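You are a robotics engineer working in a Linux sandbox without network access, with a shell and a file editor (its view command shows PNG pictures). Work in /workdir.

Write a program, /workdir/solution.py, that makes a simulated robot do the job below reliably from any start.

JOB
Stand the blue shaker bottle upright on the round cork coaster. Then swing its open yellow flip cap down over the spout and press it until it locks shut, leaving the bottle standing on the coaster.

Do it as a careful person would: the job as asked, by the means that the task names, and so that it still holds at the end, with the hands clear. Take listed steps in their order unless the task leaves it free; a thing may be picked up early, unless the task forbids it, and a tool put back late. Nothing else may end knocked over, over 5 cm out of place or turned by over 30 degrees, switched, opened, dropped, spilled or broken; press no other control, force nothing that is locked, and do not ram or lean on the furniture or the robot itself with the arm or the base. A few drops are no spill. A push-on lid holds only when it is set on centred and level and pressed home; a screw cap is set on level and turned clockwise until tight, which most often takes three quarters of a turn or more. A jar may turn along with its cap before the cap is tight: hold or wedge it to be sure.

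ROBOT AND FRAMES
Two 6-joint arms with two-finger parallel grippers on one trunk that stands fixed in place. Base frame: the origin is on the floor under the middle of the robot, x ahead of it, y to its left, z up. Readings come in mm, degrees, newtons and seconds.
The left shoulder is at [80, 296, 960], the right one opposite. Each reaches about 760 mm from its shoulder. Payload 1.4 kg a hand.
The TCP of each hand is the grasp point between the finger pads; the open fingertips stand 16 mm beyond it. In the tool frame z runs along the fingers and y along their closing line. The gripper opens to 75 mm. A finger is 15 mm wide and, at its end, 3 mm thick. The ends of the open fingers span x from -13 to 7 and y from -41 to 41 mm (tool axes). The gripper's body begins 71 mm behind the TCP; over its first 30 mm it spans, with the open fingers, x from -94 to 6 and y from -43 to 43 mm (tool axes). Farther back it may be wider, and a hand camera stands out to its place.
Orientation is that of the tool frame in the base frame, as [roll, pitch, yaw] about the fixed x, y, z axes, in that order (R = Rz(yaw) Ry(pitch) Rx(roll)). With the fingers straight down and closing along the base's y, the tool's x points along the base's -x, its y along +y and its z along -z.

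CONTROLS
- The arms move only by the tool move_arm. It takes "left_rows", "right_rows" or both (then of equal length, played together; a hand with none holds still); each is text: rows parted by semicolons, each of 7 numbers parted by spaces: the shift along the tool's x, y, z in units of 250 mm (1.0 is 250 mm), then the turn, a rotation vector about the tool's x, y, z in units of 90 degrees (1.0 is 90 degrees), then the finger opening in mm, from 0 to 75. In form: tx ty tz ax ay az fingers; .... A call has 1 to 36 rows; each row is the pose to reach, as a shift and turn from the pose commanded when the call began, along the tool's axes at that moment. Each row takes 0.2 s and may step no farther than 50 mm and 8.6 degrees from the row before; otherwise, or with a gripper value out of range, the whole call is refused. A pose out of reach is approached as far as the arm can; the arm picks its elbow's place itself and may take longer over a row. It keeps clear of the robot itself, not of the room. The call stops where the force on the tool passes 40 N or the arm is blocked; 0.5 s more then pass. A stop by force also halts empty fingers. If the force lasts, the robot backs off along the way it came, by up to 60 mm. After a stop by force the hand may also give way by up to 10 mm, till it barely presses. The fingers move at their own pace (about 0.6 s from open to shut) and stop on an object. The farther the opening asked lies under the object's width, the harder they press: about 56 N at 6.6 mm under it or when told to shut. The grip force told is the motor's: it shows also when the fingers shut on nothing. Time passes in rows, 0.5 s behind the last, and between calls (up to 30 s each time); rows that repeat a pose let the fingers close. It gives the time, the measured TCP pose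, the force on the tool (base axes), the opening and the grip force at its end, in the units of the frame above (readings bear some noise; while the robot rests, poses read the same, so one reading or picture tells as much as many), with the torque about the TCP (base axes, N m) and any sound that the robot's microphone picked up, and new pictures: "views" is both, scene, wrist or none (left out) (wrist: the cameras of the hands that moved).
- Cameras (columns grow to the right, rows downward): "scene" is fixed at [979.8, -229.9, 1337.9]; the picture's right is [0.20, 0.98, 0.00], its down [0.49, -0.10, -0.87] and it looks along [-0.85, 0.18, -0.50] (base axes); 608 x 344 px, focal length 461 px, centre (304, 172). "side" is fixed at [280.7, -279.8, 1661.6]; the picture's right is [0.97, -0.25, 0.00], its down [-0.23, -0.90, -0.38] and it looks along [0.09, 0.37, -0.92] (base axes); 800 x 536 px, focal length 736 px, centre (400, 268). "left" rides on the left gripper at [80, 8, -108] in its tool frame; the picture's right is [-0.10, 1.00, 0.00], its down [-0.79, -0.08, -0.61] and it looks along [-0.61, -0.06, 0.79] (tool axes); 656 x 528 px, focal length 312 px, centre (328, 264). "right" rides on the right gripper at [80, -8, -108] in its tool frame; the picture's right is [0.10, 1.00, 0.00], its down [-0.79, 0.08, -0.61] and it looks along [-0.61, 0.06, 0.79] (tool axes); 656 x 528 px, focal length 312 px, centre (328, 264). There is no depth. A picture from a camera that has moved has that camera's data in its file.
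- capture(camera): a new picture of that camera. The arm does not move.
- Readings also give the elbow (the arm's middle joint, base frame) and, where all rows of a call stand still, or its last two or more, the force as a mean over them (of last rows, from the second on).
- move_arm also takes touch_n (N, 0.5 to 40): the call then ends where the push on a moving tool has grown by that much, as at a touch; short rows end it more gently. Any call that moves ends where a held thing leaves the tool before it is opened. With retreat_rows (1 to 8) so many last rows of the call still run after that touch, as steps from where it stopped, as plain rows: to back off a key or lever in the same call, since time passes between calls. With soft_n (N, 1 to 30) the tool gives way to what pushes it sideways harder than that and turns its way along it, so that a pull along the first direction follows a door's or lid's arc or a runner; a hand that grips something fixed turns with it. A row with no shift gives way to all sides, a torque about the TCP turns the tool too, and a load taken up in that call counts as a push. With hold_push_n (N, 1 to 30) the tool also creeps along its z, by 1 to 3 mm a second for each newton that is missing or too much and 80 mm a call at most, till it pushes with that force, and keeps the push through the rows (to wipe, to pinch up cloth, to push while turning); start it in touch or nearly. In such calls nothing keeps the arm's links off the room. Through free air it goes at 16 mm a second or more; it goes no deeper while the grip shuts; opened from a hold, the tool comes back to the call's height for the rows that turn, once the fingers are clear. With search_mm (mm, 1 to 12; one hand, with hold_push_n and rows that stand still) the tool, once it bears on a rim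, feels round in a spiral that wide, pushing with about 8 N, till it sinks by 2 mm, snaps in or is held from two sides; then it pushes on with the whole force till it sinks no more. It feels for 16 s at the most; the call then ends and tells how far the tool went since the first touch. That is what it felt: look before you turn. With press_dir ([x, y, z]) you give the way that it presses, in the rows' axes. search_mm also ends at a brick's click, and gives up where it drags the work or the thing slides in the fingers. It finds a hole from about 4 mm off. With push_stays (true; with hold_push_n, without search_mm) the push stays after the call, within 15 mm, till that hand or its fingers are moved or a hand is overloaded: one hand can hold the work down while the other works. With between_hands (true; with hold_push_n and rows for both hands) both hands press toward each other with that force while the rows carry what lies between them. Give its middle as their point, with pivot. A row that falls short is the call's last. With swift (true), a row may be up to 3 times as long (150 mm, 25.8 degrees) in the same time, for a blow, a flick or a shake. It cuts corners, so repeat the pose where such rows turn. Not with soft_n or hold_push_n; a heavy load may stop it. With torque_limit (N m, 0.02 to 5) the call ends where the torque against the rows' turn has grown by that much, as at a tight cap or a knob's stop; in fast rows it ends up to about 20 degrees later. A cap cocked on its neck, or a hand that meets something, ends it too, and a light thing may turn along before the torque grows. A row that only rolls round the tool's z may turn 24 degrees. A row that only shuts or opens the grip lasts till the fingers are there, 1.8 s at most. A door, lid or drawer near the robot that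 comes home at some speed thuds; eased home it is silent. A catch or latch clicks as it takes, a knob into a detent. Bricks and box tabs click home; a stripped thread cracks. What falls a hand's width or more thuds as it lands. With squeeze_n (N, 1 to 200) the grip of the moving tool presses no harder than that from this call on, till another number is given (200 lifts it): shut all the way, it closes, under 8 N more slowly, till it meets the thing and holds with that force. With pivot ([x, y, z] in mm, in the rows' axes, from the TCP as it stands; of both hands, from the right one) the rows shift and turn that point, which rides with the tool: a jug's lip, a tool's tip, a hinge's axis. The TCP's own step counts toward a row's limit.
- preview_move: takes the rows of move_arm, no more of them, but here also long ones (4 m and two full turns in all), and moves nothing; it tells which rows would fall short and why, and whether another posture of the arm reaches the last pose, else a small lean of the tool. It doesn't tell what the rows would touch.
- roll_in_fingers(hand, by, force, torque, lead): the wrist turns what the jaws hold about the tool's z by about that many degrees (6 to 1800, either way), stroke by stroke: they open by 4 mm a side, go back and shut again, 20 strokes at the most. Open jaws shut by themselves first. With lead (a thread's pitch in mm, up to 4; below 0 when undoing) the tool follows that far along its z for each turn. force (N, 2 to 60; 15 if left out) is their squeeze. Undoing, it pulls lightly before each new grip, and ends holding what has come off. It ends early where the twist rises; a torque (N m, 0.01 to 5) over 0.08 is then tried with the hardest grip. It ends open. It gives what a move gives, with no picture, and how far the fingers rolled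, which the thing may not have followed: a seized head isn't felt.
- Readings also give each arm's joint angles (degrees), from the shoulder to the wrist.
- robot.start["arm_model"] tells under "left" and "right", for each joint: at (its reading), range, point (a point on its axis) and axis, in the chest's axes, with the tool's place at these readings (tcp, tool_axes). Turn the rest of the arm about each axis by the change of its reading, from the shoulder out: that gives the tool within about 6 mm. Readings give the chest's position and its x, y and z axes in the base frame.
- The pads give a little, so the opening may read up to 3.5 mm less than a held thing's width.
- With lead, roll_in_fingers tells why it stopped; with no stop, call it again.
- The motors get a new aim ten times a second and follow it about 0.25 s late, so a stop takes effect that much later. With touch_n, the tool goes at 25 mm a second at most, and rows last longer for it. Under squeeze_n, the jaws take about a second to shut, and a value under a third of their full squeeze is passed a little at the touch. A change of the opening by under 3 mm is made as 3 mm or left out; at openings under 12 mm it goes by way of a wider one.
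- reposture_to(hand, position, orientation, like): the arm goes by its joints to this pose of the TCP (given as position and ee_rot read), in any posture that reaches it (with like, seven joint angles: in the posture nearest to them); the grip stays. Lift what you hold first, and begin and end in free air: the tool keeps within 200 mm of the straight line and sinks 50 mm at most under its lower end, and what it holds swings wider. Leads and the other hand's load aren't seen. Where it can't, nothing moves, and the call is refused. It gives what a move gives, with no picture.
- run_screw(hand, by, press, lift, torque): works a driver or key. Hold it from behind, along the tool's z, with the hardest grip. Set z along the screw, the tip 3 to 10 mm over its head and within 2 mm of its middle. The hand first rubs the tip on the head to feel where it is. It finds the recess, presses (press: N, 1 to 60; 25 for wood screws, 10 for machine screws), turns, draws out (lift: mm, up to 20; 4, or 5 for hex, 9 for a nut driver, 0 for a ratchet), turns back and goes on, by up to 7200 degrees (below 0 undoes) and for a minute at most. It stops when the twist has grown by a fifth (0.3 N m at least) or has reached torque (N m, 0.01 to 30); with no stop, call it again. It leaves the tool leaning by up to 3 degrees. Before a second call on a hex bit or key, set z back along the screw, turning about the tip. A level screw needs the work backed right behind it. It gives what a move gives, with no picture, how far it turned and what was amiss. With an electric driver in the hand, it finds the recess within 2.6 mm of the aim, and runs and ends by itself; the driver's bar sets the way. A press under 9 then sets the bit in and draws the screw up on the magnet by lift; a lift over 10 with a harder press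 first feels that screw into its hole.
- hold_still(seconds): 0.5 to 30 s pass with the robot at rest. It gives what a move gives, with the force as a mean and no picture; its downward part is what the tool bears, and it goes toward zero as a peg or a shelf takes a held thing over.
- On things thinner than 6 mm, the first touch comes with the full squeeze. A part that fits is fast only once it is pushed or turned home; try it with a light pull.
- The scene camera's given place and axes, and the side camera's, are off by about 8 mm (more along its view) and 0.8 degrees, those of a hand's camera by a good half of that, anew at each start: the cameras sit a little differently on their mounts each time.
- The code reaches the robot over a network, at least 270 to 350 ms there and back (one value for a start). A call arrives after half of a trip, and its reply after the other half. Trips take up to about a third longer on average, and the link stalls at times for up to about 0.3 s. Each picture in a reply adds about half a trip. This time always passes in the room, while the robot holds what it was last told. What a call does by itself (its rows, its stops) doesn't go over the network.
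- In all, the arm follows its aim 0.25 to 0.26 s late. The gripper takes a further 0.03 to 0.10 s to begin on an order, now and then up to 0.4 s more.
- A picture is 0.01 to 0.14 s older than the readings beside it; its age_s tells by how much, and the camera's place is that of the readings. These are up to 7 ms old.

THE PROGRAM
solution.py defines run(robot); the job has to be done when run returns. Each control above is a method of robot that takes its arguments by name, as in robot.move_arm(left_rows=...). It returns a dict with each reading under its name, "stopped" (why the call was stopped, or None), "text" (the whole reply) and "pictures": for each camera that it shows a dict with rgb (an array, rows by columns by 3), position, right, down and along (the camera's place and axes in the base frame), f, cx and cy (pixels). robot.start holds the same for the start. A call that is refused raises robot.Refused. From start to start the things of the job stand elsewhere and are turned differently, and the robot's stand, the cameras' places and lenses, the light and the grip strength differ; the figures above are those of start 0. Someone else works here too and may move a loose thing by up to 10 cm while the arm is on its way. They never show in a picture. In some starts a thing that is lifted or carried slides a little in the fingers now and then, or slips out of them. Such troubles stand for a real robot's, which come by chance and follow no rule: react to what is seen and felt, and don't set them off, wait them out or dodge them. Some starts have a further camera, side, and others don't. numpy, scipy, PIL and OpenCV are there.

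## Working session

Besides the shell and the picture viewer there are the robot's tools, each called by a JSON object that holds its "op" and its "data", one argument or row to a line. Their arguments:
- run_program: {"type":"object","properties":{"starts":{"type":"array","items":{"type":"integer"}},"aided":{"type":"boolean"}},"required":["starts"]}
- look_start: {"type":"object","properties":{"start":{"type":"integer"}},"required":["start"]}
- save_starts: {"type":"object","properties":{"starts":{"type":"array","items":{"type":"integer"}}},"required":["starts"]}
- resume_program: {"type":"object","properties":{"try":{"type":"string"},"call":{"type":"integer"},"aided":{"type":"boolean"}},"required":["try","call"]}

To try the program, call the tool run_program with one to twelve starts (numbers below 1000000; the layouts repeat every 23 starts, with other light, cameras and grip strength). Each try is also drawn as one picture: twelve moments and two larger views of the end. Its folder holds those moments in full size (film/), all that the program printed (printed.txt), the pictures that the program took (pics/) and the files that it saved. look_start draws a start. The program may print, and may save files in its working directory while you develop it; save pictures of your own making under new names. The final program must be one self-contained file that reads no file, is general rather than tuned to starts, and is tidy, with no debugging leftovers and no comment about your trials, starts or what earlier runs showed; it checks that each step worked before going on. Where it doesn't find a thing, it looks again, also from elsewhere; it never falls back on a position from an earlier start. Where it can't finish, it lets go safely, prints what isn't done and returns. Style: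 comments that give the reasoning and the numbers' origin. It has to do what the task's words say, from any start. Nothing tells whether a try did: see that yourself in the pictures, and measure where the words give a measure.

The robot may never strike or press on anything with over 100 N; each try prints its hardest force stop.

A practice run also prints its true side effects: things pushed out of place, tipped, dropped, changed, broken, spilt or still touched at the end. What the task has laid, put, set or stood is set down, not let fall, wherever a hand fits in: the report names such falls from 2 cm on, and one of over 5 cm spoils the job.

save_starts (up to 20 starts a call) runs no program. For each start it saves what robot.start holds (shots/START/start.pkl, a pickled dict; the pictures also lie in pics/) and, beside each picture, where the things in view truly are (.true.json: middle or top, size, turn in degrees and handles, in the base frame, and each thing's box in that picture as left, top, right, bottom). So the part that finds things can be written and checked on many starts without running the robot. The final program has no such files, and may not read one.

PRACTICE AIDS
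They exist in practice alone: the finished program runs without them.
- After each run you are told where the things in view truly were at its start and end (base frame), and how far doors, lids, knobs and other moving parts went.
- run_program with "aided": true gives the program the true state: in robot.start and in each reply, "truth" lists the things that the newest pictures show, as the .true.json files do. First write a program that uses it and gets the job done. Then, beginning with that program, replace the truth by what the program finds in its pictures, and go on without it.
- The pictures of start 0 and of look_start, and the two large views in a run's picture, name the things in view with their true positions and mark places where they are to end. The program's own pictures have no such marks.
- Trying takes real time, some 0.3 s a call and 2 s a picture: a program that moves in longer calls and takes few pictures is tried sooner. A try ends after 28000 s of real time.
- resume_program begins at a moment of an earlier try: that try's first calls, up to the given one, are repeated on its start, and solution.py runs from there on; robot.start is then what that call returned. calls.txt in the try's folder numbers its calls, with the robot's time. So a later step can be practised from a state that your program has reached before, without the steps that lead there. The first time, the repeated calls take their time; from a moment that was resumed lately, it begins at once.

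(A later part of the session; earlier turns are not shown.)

```bash
cd /workdir; ls . dev dev/src runs; cat dev/src/1_geometry.py
```

```text
.:
dev
pics
runs
shots
solution.py
start0

dev:
base.py
common.py
cr2.py
crops.py
ex1.py
ex2.py
ex3.py
fing.py
fing2.py
lib.py
m.png
m_scene.png
m_side.png
model.py
mont.py
ov.py
poses.pkl
shape.pkl
shape.py
showlog.py
src
t1.py
t2.py
t3.py
t4.py
t5.py
t6.py

dev/src:
1_geometry.py
2_vision.py
3_arm.py

runs:
003_start1
004_start1
005_start0
006_start2
"""Stand the shaker bottle on the cork coaster, then shut and lock its flip cap.

The bottle is wider than the jaws everywhere but close to its foot, where the
hand and its camera do not fit over the table, so the right hand takes it by
the spout. The left hand only lends its camera, to watch the coaster.

The arms are soft and lie some degrees from where they are read. Every fine
move is therefore made relative to a 3-D model of the bottle that is fitted to
a fresh picture of the hand's camera. Units: mm, degrees, newtons.
"""
from collections import namedtuple

import cv2
import numpy as np
from scipy.spatial import ConvexHull
from scipy.spatial.transform import Rotation


class Failed(Exception):
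    """The job cannot go on; the text says why."""


# ------------------------------------------------------------------ geometry

UP = np.array([0.0, 0.0, 1.0])


def turn(vector):
    """Rotation matrix of a rotation vector in degrees."""
    return Rotation.from_rotvec(vector, degrees=True).as_matrix()


def turn_of(matrix):
    return Rotation.from_matrix(matrix).as_rotvec(degrees=True)


def about_y(angle):
    c, s = np.cos(np.radians(angle)), np.sin(np.radians(angle))
    return np.array([[c, 0, s], [0, 1, 0], [-s, 0, c]])


def about_z(angle):
    c, s = np.cos(np.radians(angle)), np.sin(np.radians(angle))
    return np.array([[c, -s, 0], [s, c, 0], [0, 0, 1]])


def pose(rotation=np.eye(3), place=(0, 0, 0)):
    matrix = np.eye(4)
    matrix[:3, :3], matrix[:3, 3] = rotation, place
    return matrix


def inverse(frame):
    return pose(frame[:3, :3].T, -frame[:3, :3].T @ frame[:3, 3])


def apply(frame, points):
    return np.asarray(points, float) @ frame[:3, :3].T + frame[:3, 3]


def shifted(frame, shift):
    return pose(frame[:3, :3], frame[:3, 3] + shift)


def between(first, last, share):
    rotation = turn(share * turn_of(last[:3, :3] @ first[:3, :3].T)) @ first[:3, :3]
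    return pose(rotation, first[:3, 3] + share * (last[:3, 3] - first[:3, 3]))


def length(vector):
    return float(np.linalg.norm(vector))


def heading(vector):
    return float(np.degrees(np.arctan2(vector[1], vector[0])))


def wrap(angle):
    return (angle + 180) % 360 - 180


def lean(frame):
    """Angle between a frame's z and the vertical."""
    return float(np.degrees(np.arccos(np.clip(frame[2, 2], -1, 1))))


def upright(frame):
    return pose(about_z(heading(frame[:3, 0])), frame[:3, 3])


def hand_axes(azimuth, tilt):
    """Tool axes with level jaws: the fingers point `tilt` off straight down, toward `azimuth`."""
    return about_z(azimuth) @ about_y(-tilt) @ np.diag([-1.0, 1.0, -1.0])


class Solid:
    """A convex piece, kept both as corners and as face planes."""

    def __init__(self, *corners, colour=None, hinged=False):
        self.corners = np.vstack(corners).astype(float)
        planes = ConvexHull(self.corners).equations
        self.planes = planes[np.unique(planes.round(3), axis=0, return_index=True)[1]]
        self.colour, self.hinged = colour, hinged

    def distance(self, points):
        """Lower bound of each point's distance; below zero inside."""
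        return (points @ self.planes[:, :3].T + self.planes[:, 3]).max(axis=-1)

    def crossing(self, eye, points):
        """For sight lines from eye (0) to points (1): which meet the piece, and where first."""
        slope = (points - eye) @ self.planes[:, :3].T + 1e-9
        at = -(self.planes[:, :3] @ eye + self.planes[:, 3]) / slope
        enter = np.where(slope < 0, at, -np.inf).max(axis=1)
        return enter < np.where(slope > 0, at, np.inf).min(axis=1), enter


def ring(radius, z, count=32, x=0.0):
    angles = np.arange(count) * 2 * np.pi / count
    radius *= 1 + (np.pi / count) ** 2 / 3  # so that the polygon's mean radius is the circle's
    return np.c_[x + radius * np.cos(angles), radius * np.sin(angles), np.full(count, z)]


def box(xs, ys, zs):
    return np.array([[x, y, z] for x in xs for y in ys for z in zs], float)


def rod(start, end, radius):
    ball = np.vstack([ring(0.9 * radius, 0.55 * radius, 6), ring(0.9 * radius, -0.55 * radius, 6),
                      box([0], [0], [-radius, radius])])
    return np.vstack([ball + start, ball + end])


# -------------------------------------------------------- the things' shapes
# Sizes are measured from close pictures of the things. Bottle frame: origin in
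# the middle of the foot, z up, x from the hinge toward the spout. Cap frame:
# origin on the hinge, with the bottle's axes when the cap is shut.

FOOT_RADIUS, LID_RADIUS, LID_MIDDLE = 32.7, 48.5, np.array([0.0, 0.0, 170.0])
SPOUT_X, SPOUT_RADIUS, SPOUT_TOP = 21.5, 12.1, 198.0
DOME_AT_SPOUT = 188.7           # height of the lid beside the spout
HINGE = np.array([-25.1, 0.0, 196.0])
CAP_LENGTH, CAP_BACK = 69.0, 8.3  # its tip and its outer face, from the hinge
CAP_OPEN = 120.0                # where an open cap usually stands; it is measured anew
BOTTLE_TOP = 266.0              # with the cap straight up
COASTER_RADIUS, COASTER_HEIGHT = 50.0, 6.0
TABLE_GUESS = 705.0             # only seeds the searches; heights used for moves are measured


def bottle_pieces():
    neck = box([15.6], [-9.6, 9.6], [3.1, CAP_BACK])
    barrel = ring(4.0, 0.0, 10)[:, [0, 2, 1]]
    # The carry loop lies back from the hinge, rising by 18 degrees.
    half = [(0, 17.0), (15.2, 18.3), (25.0, 13.7), (30.5, 4.9)]
    loop = [HINGE + [-0.951 * out, side, 0.309 * out]
            for out, side in half + [(out, -side) for out, side in half[::-1]]]
    return [
        Solid(ring(FOOT_RADIUS - 4, 0), ring(FOOT_RADIUS, 4), ring(42.5, 152), colour="blue"),
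        Solid(ring(47.9, 151), ring(LID_RADIUS, 152), ring(LID_RADIUS, 171.6), ring(47.4, 173.5),
              colour="grey"),
        Solid(ring(46.4, 173), ring(35, 184.2), ring(22, DOME_AT_SPOUT), ring(8, 190.4), colour="grey"),
        Solid(ring(SPOUT_RADIUS, 180, 20, SPOUT_X), ring(SPOUT_RADIUS, SPOUT_TOP, 20, SPOUT_X),
              colour="grey"),
        *[Solid(HINGE + box([-5, 5], [side * 10.9, side * 14.3], [-11, 3]), colour="grey")
          for side in (-1, 1)],
        Solid(ring(17.1, 3.1, 20, 45.7), ring(16.1, CAP_BACK, 20, 45.7), neck,
              ring(10.3, 3.1, 16, CAP_LENGTH - 10.1), ring(10.3, 4.8, 16, CAP_LENGTH - 10.1),
              colour="yellow", hinged=True),
        Solid(ring(14.2, -3.3, 20, 45.7), ring(14.2, 4, 20, 45.7), colour="yellow", hinged=True),
        Solid(box([-2, 17.6], [-9.6, 9.6], [3.1, CAP_BACK]), colour="yellow", hinged=True),
        Solid(barrel + [0, 9.6, 0], barrel - [0, 9.6, 0], colour="yellow", hinged=True),
        *[Solid(rod(a, b, 2.5), colour="yellow") for a, b in zip(loop, loop[1:])],
    ]


BOTTLE = bottle_pieces()
BODY, SKIRT, DOME, SPOUT = BOTTLE[:4]
COASTER = Solid(ring(COASTER_RADIUS, 0, 48), ring(COASTER_RADIUS, COASTER_HEIGHT, 48), colour="cork")


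def cap_frame(angle):
    return pose(about_y(-angle), HINGE)


# The hand, in the tool frame. A finger's outline as its camera sees it runs down the
# far edge of the pad, over the tip and up the outer flank; y counts from the pad.
FINGER_OUTLINE = np.array([[-49.9, 2.4, -35], [-24.9, 0.6, -5], [-5.2, 0, 16], [6, 0, 16],
                           [6, 2.9, 16], [6, 7.5, -10.2], [6, 20.2, -41.5]])
FINGER_TIP = np.array([6.0, 0.0, 16.0])  # the corner that is lowest when the hand is tilted
PALM = Solid(box([-94, 6], [-55, 55], [-101, -71]))
CAMERA_BODY = Solid(box([55, 105], [-35, 35], [-135, -88]))


def finger_pieces(opening):
    tip = np.vstack([FINGER_OUTLINE[1:6], [[-5.2, 2.9, 16], [-28, 4, -10], [6, 0, -10]]])
    root = np.vstack([tip[tip[:, 2] < 0], [FINGER_OUTLINE[6], [-94, 0, -71], [-94, 8, -71],
                                           [6, 0, -71], [6, 21, -71]]])
    return [Solid((piece + [0, opening / 2, 0]) * [1, side, 1])
            for side in (-1, 1) for piece in (tip, root)]


def camera_mount(hand):
    """The hand camera's nominal pose in the tool frame (columns: right, down, along)."""
    side = 1 if hand == "right" else -1
    axes = np.array([[0.097 * side, 0.995, 0], [-0.787, 0.077 * side, -0.612],
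                     [-0.609, 0.059 * side, 0.791]]).T
    return pose(Rotation.from_matrix(axes).as_matrix(), [80, -8 * side, -108])
```

```bash
cd /workdir; cat dev/src/2_vision.py
```

```text
# -------------------------------------------------------------------- vision

# A thing found in a picture: its pose in the base frame as that camera has it, the cap's
# angle, the share of its outline that lies on edges and the share of its colours that agree.
Sighting = namedtuple("Sighting", "frame cap edges colours")


def ramp(value, low, high):
    return np.clip((value - low) / (high - low), 0, 1)


def sample(image, pixels):
    pixels = pixels.astype(np.float32)
    return cv2.remap(image, pixels[..., 0], pixels[..., 1], cv2.INTER_LINEAR,
                     borderMode=cv2.BORDER_REPLICATE)


class View:
    """A picture with its camera's pose and, for each colour, how well each pixel matches it."""

    def __init__(self, picture):
        axes = np.array([picture["right"], picture["down"], picture["along"]], float).T
        self.frame = pose(Rotation.from_matrix(axes).as_matrix(), picture["position"])
        self.focal, self.centre = picture["f"], np.array([picture["cx"], picture["cy"]], float)
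        rgb = picture["rgb"].astype(np.float32)
        self.size = np.array(rgb.shape[1::-1])
        # The root evens out the contrast of edges between bright and dim parts.
        self.image = 16 * np.sqrt(cv2.GaussianBlur(rgb, (0, 0), 0.7) + 4)
        self.hidden = np.zeros(rgb.shape[:2], np.uint8)

        # Colours go by contrasts between channels, which brightness does not change.
        r, g, b = cv2.GaussianBlur(rgb, (0, 0), 0.9).transpose(2, 0, 1) + 4
        red_green, green_blue, red_blue = (r - g) / (r + g), (g - b) / (g + b), (r - b) / (r + b)
        yellow = ramp(green_blue, 0.22, 0.34) * ramp(red_green, 0.0, 0.04) * ramp(-red_green, -0.3, -0.24)
        blue = ramp(-green_blue, 0.05, 0.14) * ramp(-red_blue, 0.0, 0.1)
        grey = (ramp(-red_blue, -0.09, -0.03) * ramp(red_green, -0.16, -0.09) * (1 - blue))
        self.match = {"yellow": yellow, "blue": blue, "grey": grey}
        # Cork has nearly the wood's hue but is lighter and warmer: that shows in red less blue.
        self.warmth = np.log(np.maximum(r - b, 0) + 8) * (1 - 0.3 * yellow)
        self.cork_hue = ramp(red_green, 0.02, 0.06) * ramp(-red_green, -0.27, -0.21) * (1 - yellow)

    @property
    def eye(self):
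        return self.frame[:3, 3]

    def depth(self, points):
        return (np.asarray(points, float) - self.eye) @ self.frame[:3, 2]

    def project(self, points):
        local = apply(inverse(self.frame), points)
        return self.centre + self.focal * local[..., :2] / np.maximum(local[..., 2:], 1)

    def ray(self, pixel):
        """Sight line through a pixel, scaled to unit depth."""
        return self.frame[:3, :3] @ np.r_[(pixel - self.centre) / self.focal, 1]

    def free(self, pixels):
        """Which pixels are in the picture and not behind the camera's own hand."""
        inside = ((pixels > 3) & (pixels < self.size - 4)).all(axis=-1)
        column, row = np.moveaxis(np.clip(pixels, 0, self.size - 1).astype(int), -1, 0)
        return inside & (self.hidden[row, column] == 0)

    def mask_hand(self, tool, opening):
        for piece in finger_pieces(opening) + [PALM]:
            hull = cv2.convexHull(self.project(apply(tool, piece.corners)).astype(np.int32))
            cv2.fillConvexPoly(self.hidden, hull, 1)
        self.hidden = cv2.dilate(self.hidden, np.ones((7, 7), np.uint8))

    def edges_near(self, pixels, normals, spread, colours=None):
        """Along each normal, the offset of the likeliest edge and a weight from 0 to 1.

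        An edge counts more if it is strong, near (spread, in pixels) and has the
        expected colour on its inner side only.
        """
        steps = np.arange(-np.ceil(2.5 * spread) - 2, np.ceil(2.5 * spread) + 2.1, 0.5)
        line = pixels[:, None] + steps[None, :, None] * normals[:, None]
        along = normals[:, None, ::-1] * [1, -1]
        profile = sum(sample(self.image, line + k * along) for k in (-1, 0, 1)) / 3
        strength = np.linalg.norm(profile[:, 5:-3] - profile[:, 3:-5], axis=2)
        steps = steps[4:-4]
        weight = strength / (strength + 8) * np.exp(-0.5 * (steps / spread) ** 2)
        weight[:, 1:-1] *= (strength[:, 1:-1] >= strength[:, 2:]) & (strength[:, 1:-1] > strength[:, :-2])
        weight[:, [0, -1]] = 0
        for colour in set(colours) if colours is not None else ():
            rows = colours == colour
            if colour == "cork":
                warmth = sample(self.warmth, line[rows])
                weight[rows] *= ramp(warmth[:, :-8] - warmth[:, 8:], 0.1, 0.4)
                continue
            match = sample(self.match[colour], line[rows])
            inner, step = match[:, :-8], ramp(match[:, :-8] - match[:, 8:], 0, 0.6)
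            # The grey lid often stands before other grey things.
            weight[rows] *= (0.1 + 0.55 * inner + 0.35 * step) if colour == "grey" else 0.2 + 0.8 * step
        rows, best = np.arange(len(pixels)), weight.argmax(axis=1).clip(1, len(steps) - 2)
        before, peak, after = (strength[rows, best + k] for k in (-1, 0, 1))
        offset = steps[best] + 0.25 * np.clip((before - after) / (before - 2 * peak + after - 1e-6), -1, 1)
        return offset, weight[rows, best]


def placed(pieces, frame, cap):
    hinged = frame @ cap_frame(cap)
    return [(piece, hinged if piece.hinged else frame) for piece in pieces]


def outline(view, solids, in_front=()):
    """The visible outline of placed solids: points, their pixels, outward normals and pieces."""
    drawn = [view.project(apply(frame, piece.corners)) for piece, frame in solids]
    spacing = np.clip(np.ptp(np.vstack(drawn), axis=0).max() / 70, 1.5, 3.5)
    points, normals, owners = [], [], []
    for index, ((piece, frame), pixels) in enumerate(zip(solids, drawn)):
        first = cv2.convexHull(pixels.astype(np.float32), returnPoints=False)[:, 0]
        second = np.roll(first, -1)
        side = pixels[second] - pixels[first]
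        sizes = np.linalg.norm(side, axis=1) + 1e-9
        ends = np.cumsum(sizes)
        run = np.arange(0, ends[-1], max(spacing, ends[-1] / 400))
        k = np.searchsorted(ends, run)
        share = ((ends[k] - run) / sizes[k])[:, None]
        points.append(apply(frame, piece.corners[first[k]] * share + piece.corners[second[k]] * (1 - share)))
        normals.append(side[k, ::-1] * [1, -1] / sizes[k, None])
        owners.append(np.full(len(k), index))
    points, normals, owners = np.vstack(points), np.vstack(normals), np.concatenate(owners)
    pixels = view.project(points)
    colours = np.array([piece.colour for piece, _ in solids])[owners]
    # Seams between pieces of one colour do not show, except for the spout's shading.
    shaded = np.array([piece is SPOUT for piece, _ in solids])[owners]
    seen = view.free(pixels)
    for index, (piece, frame) in enumerate(list(solids) + list(in_front)):
        extent = view.project(apply(frame, piece.corners))
        rows = np.flatnonzero(seen & (owners != index) & (pixels >= extent.min(axis=0)).all(axis=1)
                              & (pixels <= extent.max(axis=0)).all(axis=1))
        back = inverse(frame)
        meets, enter = piece.crossing(apply(back, view.eye), apply(back, points[rows]))
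        seen[rows] = ~(meets & ((enter < 1.003) | ((colours[rows] == piece.colour) & ~shaded[rows])))
    return points[seen], pixels[seen], normals[seen], owners[seen]


def robust_step(slopes, offset, weight, spread, pull, sigmas):
    """One Gauss-Newton step toward the edges, held by a prior; far edges count little."""
    # Neighbouring outline points share their errors, so each is trusted to some pixels only.
    weight = weight / (1 + (offset / spread) ** 2) / max(spread, 1.0) ** 2
    prior = 1 / np.square(sigmas)
    return np.linalg.solve(slopes.T @ (slopes * weight[:, None]) + np.diag(prior),
                           slopes.T @ (weight * offset) + prior * pull)


def normal_slopes(view, points, pixels, normals, motions):
    """Pixels that each outline point moves along its normal under each small motion."""
    return np.stack([((view.project(points + 0.01 * motion) - pixels) * normals).sum(axis=1) * 100
                     for motion in motions], axis=1)


def paint(view, frame, cap, corner, scale, shape):
    """Masks of the bottle's colours in a window of the picture, drawn from back to front."""
    solids = placed(BOTTLE, frame, cap)
    corners = [apply(at, piece.corners) for piece, at in solids]
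    order = [0, 1, 2] + sorted(range(3, len(solids)), key=lambda k: -view.depth(corners[k].mean(axis=0)))
    names = ["blue", "grey", "yellow"]
    labels = np.zeros(shape, np.uint8)
    for k in order:
        pixels = ((view.project(corners[k]) - corner) * scale * 16).clip(-1e6, 1e6).astype(np.int32)
        cv2.fillConvexPoly(labels, cv2.convexHull(pixels), names.index(solids[k][0].colour) + 1, shift=4)
    return {name: labels == k + 1 for k, name in enumerate(names)}


def colour_gains(view, frame):
    """How much a pixel of each colour tells.

    The small cap carries the yaw, so it counts most; grey is common and counts little.
    Seen from above, the clear blue body takes on the table's colour and tells nothing.
    """
    sight = apply(frame, LID_MIDDLE) - view.eye
    return {"yellow": 4.0, "grey": 0.7, "blue": ramp(length(sight[:2]) / length(sight), 0.5, 0.85)}


def colour_agreement(view, frame, cap):
    """The share of the model's colours that the picture bears out; the yellow must be there."""
    masks, gains = paint(view, frame, cap, np.zeros(2), 1, view.hidden.shape), colour_gains(view, frame)
    matches = {colour: view.match[colour][mask & (view.hidden == 0)] for colour, mask in masks.items()}
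    overall = (sum(gains[colour] * match.sum() for colour, match in matches.items())
               / (1 + sum(gains[colour] * match.size for colour, match in matches.items())))
    return float(min(overall, 1.3 * matches["yellow"].mean()) if matches["yellow"].size > 30 else overall)


def fit_bottle(view, frame, cap, spread=4.0, tilt_sigma=4.0, cap_sigma=6.0, expected=None):
    """Fit the bottle's pose and the cap's angle to the edges near a first guess.

    tilt_sigma says how far its axis may differ from the expected one (default: the guess).
    """
    axis, first_cap = (frame if expected is None else expected)[:3, 2], cap
    sigmas = np.array([tilt_sigma, tilt_sigma, 15, 30, 30, 30, cap_sigma])
    edges = 0.0
    for spread in np.r_[np.geomspace(spread, 1.0, 9), 1.0, 1.0]:
        solids = placed(BOTTLE, frame, cap)
        points, pixels, normals, owners = outline(view, solids)
        if len(points) < 40:
            return Sighting(frame, cap, 0.0, 0.0)
        colours = np.array([piece.colour for piece in BOTTLE])[owners]
        hinged = np.array([piece.hinged for piece in BOTTLE])[owners]
        offset, weight = view.edges_near(pixels, normals, spread, colours)
        edges = float(np.mean((np.abs(offset) < 1.0) & (weight > 0.12)))
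        middle = apply(frame, LID_MIDDLE)
        motions = [np.cross(np.radians(e), points - middle) for e in np.eye(3)] + list(np.eye(3))
        motions.append(np.cross(np.radians(-frame[:3, 1]), points - apply(frame, HINGE)) * hinged[:, None])
        pull = np.r_[np.degrees(np.cross(frame[:3, 2], axis))[:2], 0, 0, 0, 0, first_cap - cap]
        step = robust_step(normal_slopes(view, points, pixels, normals, motions),
                           offset, weight, spread, pull, sigmas)
        rotation = turn(step[:3])
        frame = pose(rotation, middle - rotation @ middle + step[3:6]) @ frame
        cap += step[6]
    return Sighting(frame, cap, edges, colour_agreement(view, frame, cap))


def colour_search(view, frame, cap, reach, yaws, zooms):
    """Slide coloured outlines of the bottle over the picture, up to `reach` mm from a guess.

    Returns (score, pose) for each yaw offset, best first.
    """
    middle = apply(frame, LID_MIDDLE)
    depth = view.depth(middle)
    if depth < 60:
        return []
    per_mm = view.focal / depth
    scale = min(1.0, 0.4 / per_mm)  # the lid is then about 40 px wide
    half, slide = int(185 * per_mm * scale), int(reach * per_mm * scale) + 1
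    corner = view.project(middle) - half / scale
    warp = np.c_[np.eye(2) * scale, slide - corner * scale]
    side = 2 * (half + slide)
    # A pixel counts for or against a colour; hidden pixels count for nothing.
    evidence = {}
    for colour, gain in colour_gains(view, frame).items():
        votes = gain * (view.match[colour] - (0.5 if colour == "grey" else 0.35)) * (view.hidden == 0)
        votes = cv2.GaussianBlur(votes.astype(np.float32), (0, 0), 0.4 / scale)
        evidence[colour] = cv2.warpAffine(votes, warp, (side, side))
    results = []
    for yaw in yaws:
        options = []
        for zoom in zooms:
            centre = view.eye + (middle - view.eye) / zoom
            rotation = frame[:3, :3] @ about_z(yaw)
            masks = paint(view, pose(rotation, centre - rotation @ LID_MIDDLE), cap, corner, scale,
                          (2 * half, 2 * half))
            score = sum(cv2.matchTemplate(evidence[colour], mask.astype(np.float32), cv2.TM_CCORR)
                        for colour, mask in masks.items())
            _, best, _, at = cv2.minMaxLoc(score)
            pixel = view.project(middle) + (np.array(at) - slide) / scale
            centre = view.eye + view.ray(pixel) * depth / zoom
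            options.append((best, pose(rotation, centre - rotation @ LID_MIDDLE)))
        results.append(max(options, key=lambda option: option[0]))
    return sorted(results, key=lambda result: -result[0])


def merit(sighting):
    return sighting.edges + 0.5 * sighting.colours


def trusted(sighting):
    return sighting is not None and sighting.edges > 0.55 and sighting.colours > 0.5


def find_bottle(view, guess, cap, reach=40.0, any_yaw=False, **priors):
    """The bottle near a guess of its pose, or None."""
    yaws = np.arange(0, 360, 20) if any_yaw else (-15, 0, 15)
    depth = max(view.depth(apply(guess, LID_MIDDLE)), 60)
    zooms = np.exp(np.linspace(-1, 1, 7 if reach > 0.25 * depth else 3) * min(reach / depth, 0.45))
    spread = np.clip(4 * view.focal / depth, 2.0, 6.0)
    fits = []
    for _, frame in colour_search(view, guess, cap, reach, yaws, zooms)[:4 if any_yaw else 2]:
        # Once more from the new place, where the perspective is right.
        closer = colour_search(view, frame, cap, 12, [0], (0.96, 1, 1.04))
        fits += [fit_bottle(view, frame, cap, spread, expected=guess, **priors) for _, frame in closer]
    if not any_yaw:
        fits.append(fit_bottle(view, guess, cap, spread, **priors))
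    best = max(fits, key=merit, default=None)
    if best is not None:
        best = max(best, fit_bottle(view, best.frame, best.cap, spread, expected=guess, **priors), key=merit)
    return best if trusted(best) else None


def in_work_area(place):
    """Roughly what the arms can reach, in front of the robot."""
    return 150 < place[0] < 900 and abs(place[1]) < 550


def spot_bottle(view, table, cap):
    """The bottle anywhere on the table, starting from the yellow patches in the picture."""
    patches = ((view.match["yellow"] > 0.5) & (view.hidden == 0)).astype(np.uint8)
    _, _, stats, centres = cv2.connectedComponentsWithStats(cv2.dilate(patches, np.ones((3, 3), np.uint8)))
    found = []
    for k in 1 + np.argsort(-stats[1:, cv2.CC_STAT_AREA])[:5]:
        ray = view.ray(centres[k])
        depth = (table + apply(cap_frame(cap), [30, 0, 0])[2] - view.eye[2]) / ray[2]
        if ray[2] > -0.3 * length(ray):
            # A flat sight line tells no distance, but the patch's size (about 38 mm square) does.
            depth = 38 * view.focal / np.sqrt(stats[k, cv2.CC_STAT_AREA])
        place = view.eye + ray * depth
        size = np.sqrt(stats[k, cv2.CC_STAT_AREA]) * depth / view.focal
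        if depth > 0 and in_work_area(place) and 15 < size < 80:
            sighting = find_bottle(view, pose(place=[*place[:2], table]), cap, 90, True, tilt_sigma=2)
            if sighting and abs(sighting.frame[2, 3] - table) < 70:
                found.append(sighting)
    return max(found, key=merit, default=None)


def fit_coaster(view, frame, spread=3.0, depth_sigma=30.0, in_front=()):
    """Fit the coaster's place to the edges near a guess; its tilt stays as given.

    depth_sigma says how far it may leave the plane of the guess.
    """
    first, edges = frame, 0.0
    for spread in np.r_[np.geomspace(spread, 1.0, 6), 1.0]:
        points, pixels, normals, _ = outline(view, [(COASTER, frame)], in_front)
        if len(points) < 20:
            return Sighting(frame, 0.0, 0.0, 0.0)
        offset, weight = view.edges_near(pixels, normals, spread, np.full(len(points), "cork"))
        on_edge = (np.abs(offset) < 1.3) & (weight > 0.12)
        # Counted by directions, so that a short arc or a straight edge cannot pass for a disc.
        sectors = (np.arctan2(*apply(inverse(frame), points[on_edge])[:, :2].T) * 12 / np.pi) // 1
        edges = len(set(sectors)) / 24 * np.sqrt(on_edge.mean())
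        pull = [0, 0, apply(inverse(frame), first[:3, 3])[2]]
        step = robust_step(normal_slopes(view, points, pixels, normals, frame[:3, :3].T),
                           offset, weight, spread, pull, [30, 30, depth_sigma])
        frame = frame @ pose(place=step)
    inner = view.project(apply(frame, apply(inverse(frame), points[on_edge]) * [0.85, 0.85, 1]))
    return Sighting(frame, 0.0, edges, float(sample(view.cork_hue, inner[None]).mean()) if len(inner) else 0.0)


def find_coaster(view, guess, reach, depth_sigma=30.0, in_front=(), least=0.5):
    """The coaster within `reach` mm of a guess, in the guess's plane, or None.

    The picture is first redrawn as seen from above, where the coaster is a warm disc.
    """
    cell, margin = 2.5, COASTER_RADIUS + 20
    axis = np.arange(-reach - margin, reach + margin, cell)
    grid = apply(guess, np.dstack([*np.meshgrid(axis, axis), np.full((len(axis),) * 2, COASTER_HEIGHT)]))
    pixels = view.project(grid)
    usable = (view.free(pixels) & (view.depth(grid) > 50)).astype(np.float32)
    warmth = cv2.GaussianBlur(sample(view.warmth, pixels), (0, 0), 1)
    hue = sample(view.cork_hue, pixels) * usable
    score = np.zeros_like(warmth)
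    for direction in ring(1 / cell, 0, 24)[:, :2]:
        def moved(image, radius):
            return cv2.warpAffine(image, np.c_[np.eye(2), -direction * radius], image.shape)
        inner, outer = COASTER_RADIUS - 9, COASTER_RADIUS + 11
        score += (ramp(moved(warmth, inner) - moved(warmth, outer), 0.15, 0.5)
                  * moved(hue, inner) * moved(usable, outer)) / 24
    score = cv2.GaussianBlur(score, (0, 0), 1.5)
    fits = []
    for _ in range(3):
        _, best, _, (column, row) = cv2.minMaxLoc(score)
        if best < 0.25:
            break
        cv2.circle(score, (column, row), int(30 / cell), 0, -1)
        frame = guess @ pose(place=[axis[column], axis[row], 0])
        spread = np.clip(6 * view.focal / view.depth(frame[:3, 3]), 2, 6)
        fit = fit_coaster(view, frame, spread, depth_sigma, in_front)
        if fit.edges > least and fit.colours > 0.6 and in_work_area(fit.frame[:3, 3]):
            fits.append(fit)
    return max(fits, key=merit, default=None)


def finger_edges(opening):
    """Points and tangents along both fingers' outlines, in the tool frame."""
    points, tangents = [], []
    for side in (-1, 1):
        corners = (FINGER_OUTLINE + [0, opening / 2, 0]) * [1, side, 1]
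        for a, b, count in zip(corners, corners[1:], (14, 14, 5, 3, 14, 16)):
            points.append(a + (b - a) * ((np.arange(count) + 0.5) / count)[:, None])
            tangents.append(np.tile((b - a) / length(b - a), (count, 1)))
    return np.vstack(points), np.vstack(tangents)


def fit_fingers(view, nominal, opening):
    """The tool's true pose by its fingers' outline, and the share of that outline on edges."""
    outline_points, tangents = finger_edges(opening)

    def drawn(tool):
        pixels = view.project(apply(tool, outline_points))
        normals = (view.project(apply(tool, outline_points + tangents)) - pixels)[:, ::-1] * [1, -1]
        return pixels, normals / np.linalg.norm(normals, axis=1, keepdims=True)

    # The camera's mount is off by up to 15 mm, most along its view: first try a grid of
    # shifts for the one that lays the outline across the strongest contrast.
    across, deep = np.arange(-14, 14.1, 1.0), np.arange(-22, 22.1, 2.0)
    shifts = np.array([[x, y, z] for z in deep for y in across for x in across]) @ view.frame[:3, :3].T
    pixels, normals = view.project(apply(nominal, outline_points) + shifts[:, None]), drawn(nominal)[1]
    contrast = np.linalg.norm(sample(view.image, pixels + 2 * normals)
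                              - sample(view.image, pixels - 2 * normals), axis=2)
    error = np.r_[0, 0, 0, shifts[(contrast / (contrast + 15)).sum(axis=1).argmax()] @ nominal[:3, :3]]
    for spread in (3, 2, 2, 1.5, 1.5, 1, 1, 1):
        tool = nominal @ pose(turn(error[:3]), error[3:])
        points, axes = apply(tool, outline_points), tool[:3, :3].T
        pixels, normals = drawn(tool)
        offset, weight = view.edges_near(pixels, normals, spread)
        motions = [np.cross(np.radians(axis), points - tool[:3, 3]) for axis in axes] + list(axes)
        error = error + robust_step(normal_slopes(view, points, pixels, normals, motions),
                                    offset, weight, spread, -error, [1, 1, 1, 8, 8, 8])
    return tool, float(np.mean((np.abs(offset) < 1) & (weight > 0.15)))
```

```bash
cd /workdir; cat dev/src/3_arm.py; cat dev/lib.py dev/common.py dev/mont.py dev/showlog.py; cat dev/base.py; cat dev/ex3.py
```

```text
# ---------------------------------------------------------------------- arms

class Arm:
    """One arm: its reach, its moves and its hand's camera."""

    def __init__(self, robot, hand):
        self.robot, self.hand, self.reply = robot, hand, robot.start
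        self.opening = 75.0
        self.mount = camera_mount(hand)  # camera in the tool frame; calibrate() refines it
        self.calibration = 0.0

        # The six joints are a turntable, three parallel pitch joints, and a side
        # and a roll joint whose axes meet in the wrist.
        start = robot.start
        model, chest = start["arm_model"][hand], pose(np.array(start["chest axes"]).T, start["chest position"])
        points, axes = apply(chest, model["point"]), np.array(model["axis"]) @ chest[:3, :3].T
        wrist = points[6] + axes[6] * ((points[5] - points[6]) @ axes[6])
        tool = chest @ pose(np.array(model["tool_axes"]).T, model["tcp"])
        outward = np.cross(axes[1], UP)
        links = np.diff([points[1], points[3], points[4], wrist], axis=0)
        slopes = np.degrees(np.arctan2(links[:, 2], links @ outward))
        self.base = np.r_[points[0][:2], points[1][2]]
        self.shoulder_out = (points[1] - points[0]) @ outward
        self.wrist = apply(inverse(tool), wrist)
        self.links = np.linalg.norm(links, axis=1)
        self.pitch_zero = np.array(model["at"])[[1, 3, 4]] + np.diff(np.r_[0, slopes])
        self.limits = np.array(model["range"])[[1, 3, 4, 5, 6]]

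    def margin(self, target):
        """Degrees that the tightest joint has to spare at a pose; below zero if out of reach."""
        wrist = apply(target, self.wrist) - self.base
        outward = np.r_[wrist[:2], 0] / length(wrist[:2])
        sideways, fingers = np.cross(UP, outward), target[:3, 2]
        last = np.arctan2(fingers[2], fingers @ outward)
        out = wrist @ outward - self.shoulder_out - self.links[2] * np.cos(last)
        up = wrist[2] - self.links[2] * np.sin(last)
        upper, fore = self.links[:2]
        span = np.hypot(out, up)
        if span > upper + fore - 1:
            return upper + fore - span - 25
        bend = np.arccos(np.clip((span ** 2 - upper ** 2 - fore ** 2) / (2 * upper * fore), -1, 1))
        first = np.arctan2(up, out) + np.arctan2(fore * np.sin(bend), upper + fore * np.cos(bend))
        pitches = wrap(self.pitch_zero - np.diff(np.degrees([0, first, first - bend, last])))
        side_axis = np.cross(sideways, outward * np.cos(last) + UP * np.sin(last))
        joints = np.r_[pitches, 90 + np.degrees(np.arcsin(np.clip(fingers @ sideways, -1, 1))),
                       np.degrees(np.arctan2(side_axis @ target[:3, 1], side_axis @ target[:3, 0]))]
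        spare = np.minimum(joints - self.limits[:, 0], self.limits[:, 1] - joints)
        spare[3] -= 20  # the wrist is singular at both ends of the side joint's range,
        return float(min(spare.min(), np.degrees(bend) - 20))  # and the arm when stretched

    def bearing(self, place):
        return heading(place - self.base)

    @property
    def tool(self):
        angles = self.reply[self.hand + "_ee_rot"]
        return pose(Rotation.from_euler("xyz", angles, degrees=True).as_matrix(),
                    self.reply[self.hand + "_position"])

    @property
    def width(self):
        return self.reply[self.hand + "_gripper_width"]

    @property
    def force(self):
        return np.array(self.reply[self.hand + "_wrist_force"])

    def move(self, *waypoints, opening=None, step=30.0, swing=7.0, **options):
        """Go through the waypoints in rows of at most `step` mm and `swing` degrees.

        Rows count from the pose last commanded, so they shift the command by just what
        the tool still has to go. Returns why the move was stopped, or None.
        """
        if opening is not None:
            self.opening = opening
        poses, last = [], self.tool
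        for target in waypoints:
            count = int(np.ceil(max(length(target[:3, 3] - last[:3, 3]) / step, 1,
                                    length(turn_of(last[:3, :3].T @ target[:3, :3])) / swing)))
            poses += [between(last, target, k / count) for k in range(1, count + 1)]
            last = target
        poses.append(last)  # a row at rest, since the arm trails its aim
        origin = self.tool
        for first in range(0, len(poses), 36):
            rows = [inverse(origin) @ target for target in poses[first:first + 36]]
            origin = origin @ rows[-1]
            text = ";".join(" ".join(f"{number:.5f}" for number in
                                     (*row[:3, 3] / 250, *turn_of(row[:3, :3]) / 90, self.opening))
                            for row in rows)
            self.reply = self.robot.move_arm(**{self.hand + "_rows": text}, **options)
            if self.reply["stopped"]:
                break
        return self.reply["stopped"]

    def settle(self, target, within=1.5, tries=5):
        """Friction leaves the tool up to 15 mm off; ask again for the rest until it is there."""
        for _ in range(tries):
            error = inverse(target) @ self.tool
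            if length(error[:3, 3]) < within and length(turn_of(error[:3, :3])) < 1.0:
                break
            if self.move(target, step=6.0, swing=2.0):
                return self.reply["stopped"]
        return None

    def set_fingers(self, opening, **options):
        return self.move(*[self.tool] * 4, opening=opening, **options)

    def picture(self):
        return self.robot.capture(camera=self.hand)["pictures"][self.hand]

    def calibrate(self, view):
        """Keep the best measurement so far of where the camera sits relative to the fingers."""
        tool, quality = fit_fingers(view, view.frame @ inverse(camera_mount(self.hand)), self.width)
        if quality > max(self.calibration, 0.75):
            self.mount, self.calibration = inverse(tool) @ view.frame, quality

    def look(self, calibrate=False):
        """A new picture, posed so that the fingers in it lie where the tool is read to be."""
        view = View(self.picture())
        if calibrate:
            self.calibrate(view)
        view.frame = self.tool @ self.mount
        view.mask_hand(self.tool, self.width)
        return view
import glob,time
from mont import *
for f in sorted(glob.glob('/workdir/dev/src/[0-9]*.py')): exec(compile(open(f).read(),f,'exec'))
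np.set_printoptions(suppress=True,precision=1,linewidth=170)
def overlay(pic,view,s=None,co=None,size=300,span=330):
    c3=apply(s.frame,[0,0,135]) if s else co.frame[:3,3]
    k=size/(span*view.focal/view.depth(c3));c=view.project(c3)
    A=np.array([[k,0,size/2-k*c[0]],[0,k,size/2-k*c[1]]])
    o=cv2.warpAffine(pic['rgb'],A,(size,size),flags=cv2.INTER_CUBIC);o=(255*(o/255.)**.7).astype(np.uint8)
    for sol,col in ((placed(BOTTLE,s.frame,s.cap) if s else None,(255,0,0)),([(COASTER,co.frame)] if co else None,(0,255,0))):
        if sol:
            for u in outline(view,sol)[1]@A[:,:2].T+A[:,2]:
                x,y=int(round(u[0])),int(round(u[1]))
                if 0<=x<size and 0<=y<size: o[y,x]=col
    return o
import pickle, json, glob, os, numpy as np
def load(s):
    st=pickle.load(open(f'/workdir/shots/{s}/start.pkl','rb'))
    T={}
    for f in glob.glob(f'/workdir/shots/{s}/pics/*.true.json'):
        for t in json.load(open(f))['things']:
            T.setdefault(t['name'],t)
    return st,T
def starts():
    return sorted(int(x) for x in os.listdir('/workdir/shots'))
from common import *
import cv2,sys
def mont(ims,cols):
    h=max(i.shape[0] for i in ims);w=max(i.shape[1] for i in ims)
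    rows=(len(ims)+cols-1)//cols
    M=np.zeros((rows*h,cols*w,3),np.uint8)
    for k,i in enumerate(ims):
        M[k//cols*h:k//cols*h+i.shape[0],k%cols*w:k%cols*w+i.shape[1]]=i
    return M
def save(fn,rgb): cv2.imwrite(fn,rgb[...,::-1])
def label(im,t):
    im=im.copy();cv2.putText(im,str(t),(3,16),0,0.55,(255,255,0),2);return im
if __name__=='__main__':
    for c in ('scene','side'):
        ims=[]
        for s in range(1,13):
            st,T=load(s);p=st['pictures'][c]
            im=p['rgb'];sc=500/im.shape[1]
            ims.append(label(cv2.resize(im,None,fx=sc,fy=sc,interpolation=cv2.INTER_AREA),s))
        save(f'm_{c}.png',mont(ims,3))
    for s in range(0,40,3):
        st,T=load(s)
        print(s,[(c,p['rgb'].shape[:2],p['f'],[round(x) for x in p['position']]) for c,p in st['pictures'].items()])
from mont import *
import sys
L=pickle.load(open(sys.argv[1]+'/log.pkl','rb'))
ims=[]
for k,e in enumerate(L):
    for c,p in e[3].get('pictures',{}).items():
        im=p['rgb']
        if c in('left','right'): im=im[::-1,::-1]
        im=(255*(im/255.)**.75).astype(np.uint8)
        ims.append(label(im,f'{k} {c} {e[2] if e[0]=="pic" else ""}'))
if len(sys.argv)>2: ims=[ims[int(i)] for i in sys.argv[2].split(',')]
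M=mont(ims,3 if len(ims)<=9 else 4)
sc=min(1,1700/M.shape[1]);save('m.png',cv2.resize(M,None,fx=sc,fy=sc,interpolation=cv2.INTER_AREA))
import numpy as np, cv2, pickle
from scipy.spatial.transform import Rotation as Rot
UP=np.array([0,0,1.])
def rotv(v): return Rot.from_rotvec(v).as_matrix()
def rz(deg): return rotv([0,0,np.radians(deg)])
def ry(deg): return rotv([0,np.radians(deg),0])
def rx(deg): return rotv([np.radians(deg),0,0])
def pose(R,p):
    T=np.eye(4);T[:3,:3]=R;T[:3,3]=p;return T
def inv(T): return pose(T[:3,:3].T,-T[:3,:3].T@T[:3,3])
def app(T,X): return np.asarray(X,float)@T[:3,:3].T+T[:3,3]
def hand_axes(az,tilt,roll=0):
    return rz(az)@ry(-tilt)@np.diag([-1.,1,-1])@rz(roll)
def read_pose(r,h):
    return pose(Rot.from_euler('xyz',r[h+'_ee_rot'],degrees=True).as_matrix(),r[h+'_position'])
def wrap(a): return (a+180)%360-180
class Kin:
    def __init__(s,start,h):
        m=start['arm_model'][h]
        s.chest=pose(np.array(start['chest axes']).T,start['chest position'])
        idx=[0,1,3,4,5,6]
        s.at=np.array(m['at'])[idx];s.range=np.array(m['range'])[idx]
        s.pt=app(s.chest,np.array(m['point'])[idx]);s.ax=np.array(m['axis'])[idx]@s.chest[:3,:3].T
        s.ax/=np.linalg.norm(s.ax,axis=1)[:,None]
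        s.T0=s.chest@pose(Rot.from_matrix(np.array(m['tool_axes']).T).as_matrix(),m['tcp'])
    def links(s,q):
        T=np.eye(4);out=[]
        for a,p,d in zip(s.ax,s.pt,np.radians(np.asarray(q)-s.at)):
            R=rotv(a*d);T=T@pose(R,p-R@p);out.append(T)
        return out
    def fk(s,q): return s.links(q)[-1]@s.T0
    def ik(s,T,q0=None):
        q=np.array(s.at if q0 is None else q0,float)
        for _ in range(40):
            L=s.links(q);F=L[-1]@s.T0
            e=np.r_[T[:3,3]-F[:3,3],200*Rot.from_matrix(T[:3,:3]@F[:3,:3].T).as_rotvec()]
            if np.abs(e).max()<.05: return q
            J=np.zeros((6,6))
            for i in range(6):
                a=L[i][:3,:3]@s.ax[i];p=app(L[i],s.pt[i])
                J[:,i]=np.r_[np.cross(a,F[:3,3]-p),200*a]
            d=np.degrees(np.linalg.solve(J.T@J+20*np.eye(6),J.T@e))
            q=np.clip(q+d*min(1,20/np.abs(d).max()),s.range[:,0],s.range[:,1])
        return None
LOG=[]
def brief(r):
    return {k:v for k,v in r.items() if k!='arm_model'}
class Arm:
    def __init__(s,robot,h):
        s.robot=robot;s.h=h;s.kin=Kin(robot.start,h);s.r=robot.start;s.grip=75
    @property
    def T(s): return read_pose(s.r,s.h)
    @property
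    def q(s): return np.array(s.r[s.h+'_joint angles'])[[0,1,3,4,5,6]]
    def send(s,poses,grip=None,**kw):
        if grip is not None: s.grip=grip
        Ti=inv(s.T);rows=[]
        for P in poses:
            D=Ti@P
            rows.append(' '.join('%.5f'%v for v in np.r_[D[:3,3]/250,Rot.from_matrix(D[:3,:3]).as_rotvec()/(np.pi/2),s.grip]))
        s.r=s.robot.move_arm(**{s.h+'_rows':';'.join(rows)},**kw)
        LOG.append(('move',s.h,poses[-1],brief(s.r)))
        return s.r
    def go(s,*way,mm=30,deg=7,rest=1,grip=None,**kw):
        P=[];A=s.T
        for B in way:
            w=Rot.from_matrix(A[:3,:3].T@B[:3,:3]).as_rotvec();d=B[:3,3]-A[:3,3]
            n=int(max(1,np.ceil(np.linalg.norm(d)/mm),np.ceil(np.degrees(np.linalg.norm(w))/deg)))
            P+=[pose(A[:3,:3]@rotv(w*k/n),A[:3,3]+d*k/n) for k in range(1,n+1)]
            A=B
        P+=[P[-1]]*rest
        while len(P)>36:
            s.send(P[:30],grip,**kw)
            if s.r['stopped']: return s.r
            return s.go(*P[31:],mm=49,deg=8.5,rest=0,grip=grip,**kw)
        return s.send(P,grip,**kw)
    def show(s,tag,T=None):
        h=s.h;r=s.r;e=''
        if T is not None: e='err %s %s'%(np.round(s.T[:3,3]-T[:3,3],1),np.round(np.degrees(Rot.from_matrix(s.T[:3,:3]@T[:3,:3].T).as_rotvec()),1))
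        print(tag,'t',r['clock'],r[h+'_position'],e,'F',r[h+'_wrist_force'],'w',r[h+'_gripper_width'],'q',np.round(s.q),r['stopped'])
def snap(robot,c,tag=''):
    r=robot.capture(camera=c);LOG.append(('pic',c,tag,brief(r)));return r['pictures'][c]
def dump():
    pickle.dump(LOG,open('log.pkl','wb'))
def truth(r): return {t['name']:t for t in (r['truth']['things'] if isinstance(r['truth'],dict) else r['truth'])}
def run(robot):
    np.set_printoptions(suppress=True,precision=2,linewidth=160)
    try:
        a=Arm(robot,'right');l=Arm(robot,'left')
        P=l.T.copy();P[:3,3]+=[-40,0,60]
        G=pose(hand_axes(-70,40),[230,210,1040]);print(l.kin.ik(G,l.q));l.go(P,G,rest=2);l.show('left',G)
        P=a.T.copy();P[:3,3]+=[-30,-30,120]
        G=pose(hand_axes(20,60),[330,-30,1000]);G=pose(hand_axes(40,60),[330,-10,1000]);print(a.kin.ik(G,a.q));a.go(P,G,rest=2);a.show('right',G)
        snap(robot,'left','side of right hand')
        G=pose(hand_axes(10,60),[450,-230,1000]);a.go(G)
        for w in(75,50,30,10,0):
            a.go(a.T,grip=w,rest=4);a.show(w);snap(robot,'right',w)
        for d in[(0,0,-2)]*8+[(0,0,2)]*10+[(2,0,0)]*6+[(-2,0,0)]*6+[(0,2,0)]*5+[(0,-2,0)]*5:
            G=a.T.copy();G[:3,3]+=d;p=a.T[:3,3];a.go(G,rest=1);print(d,a.T[:3,3]-p,a.r['right_wrist_force'],a.q)
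    finally: dump()
```

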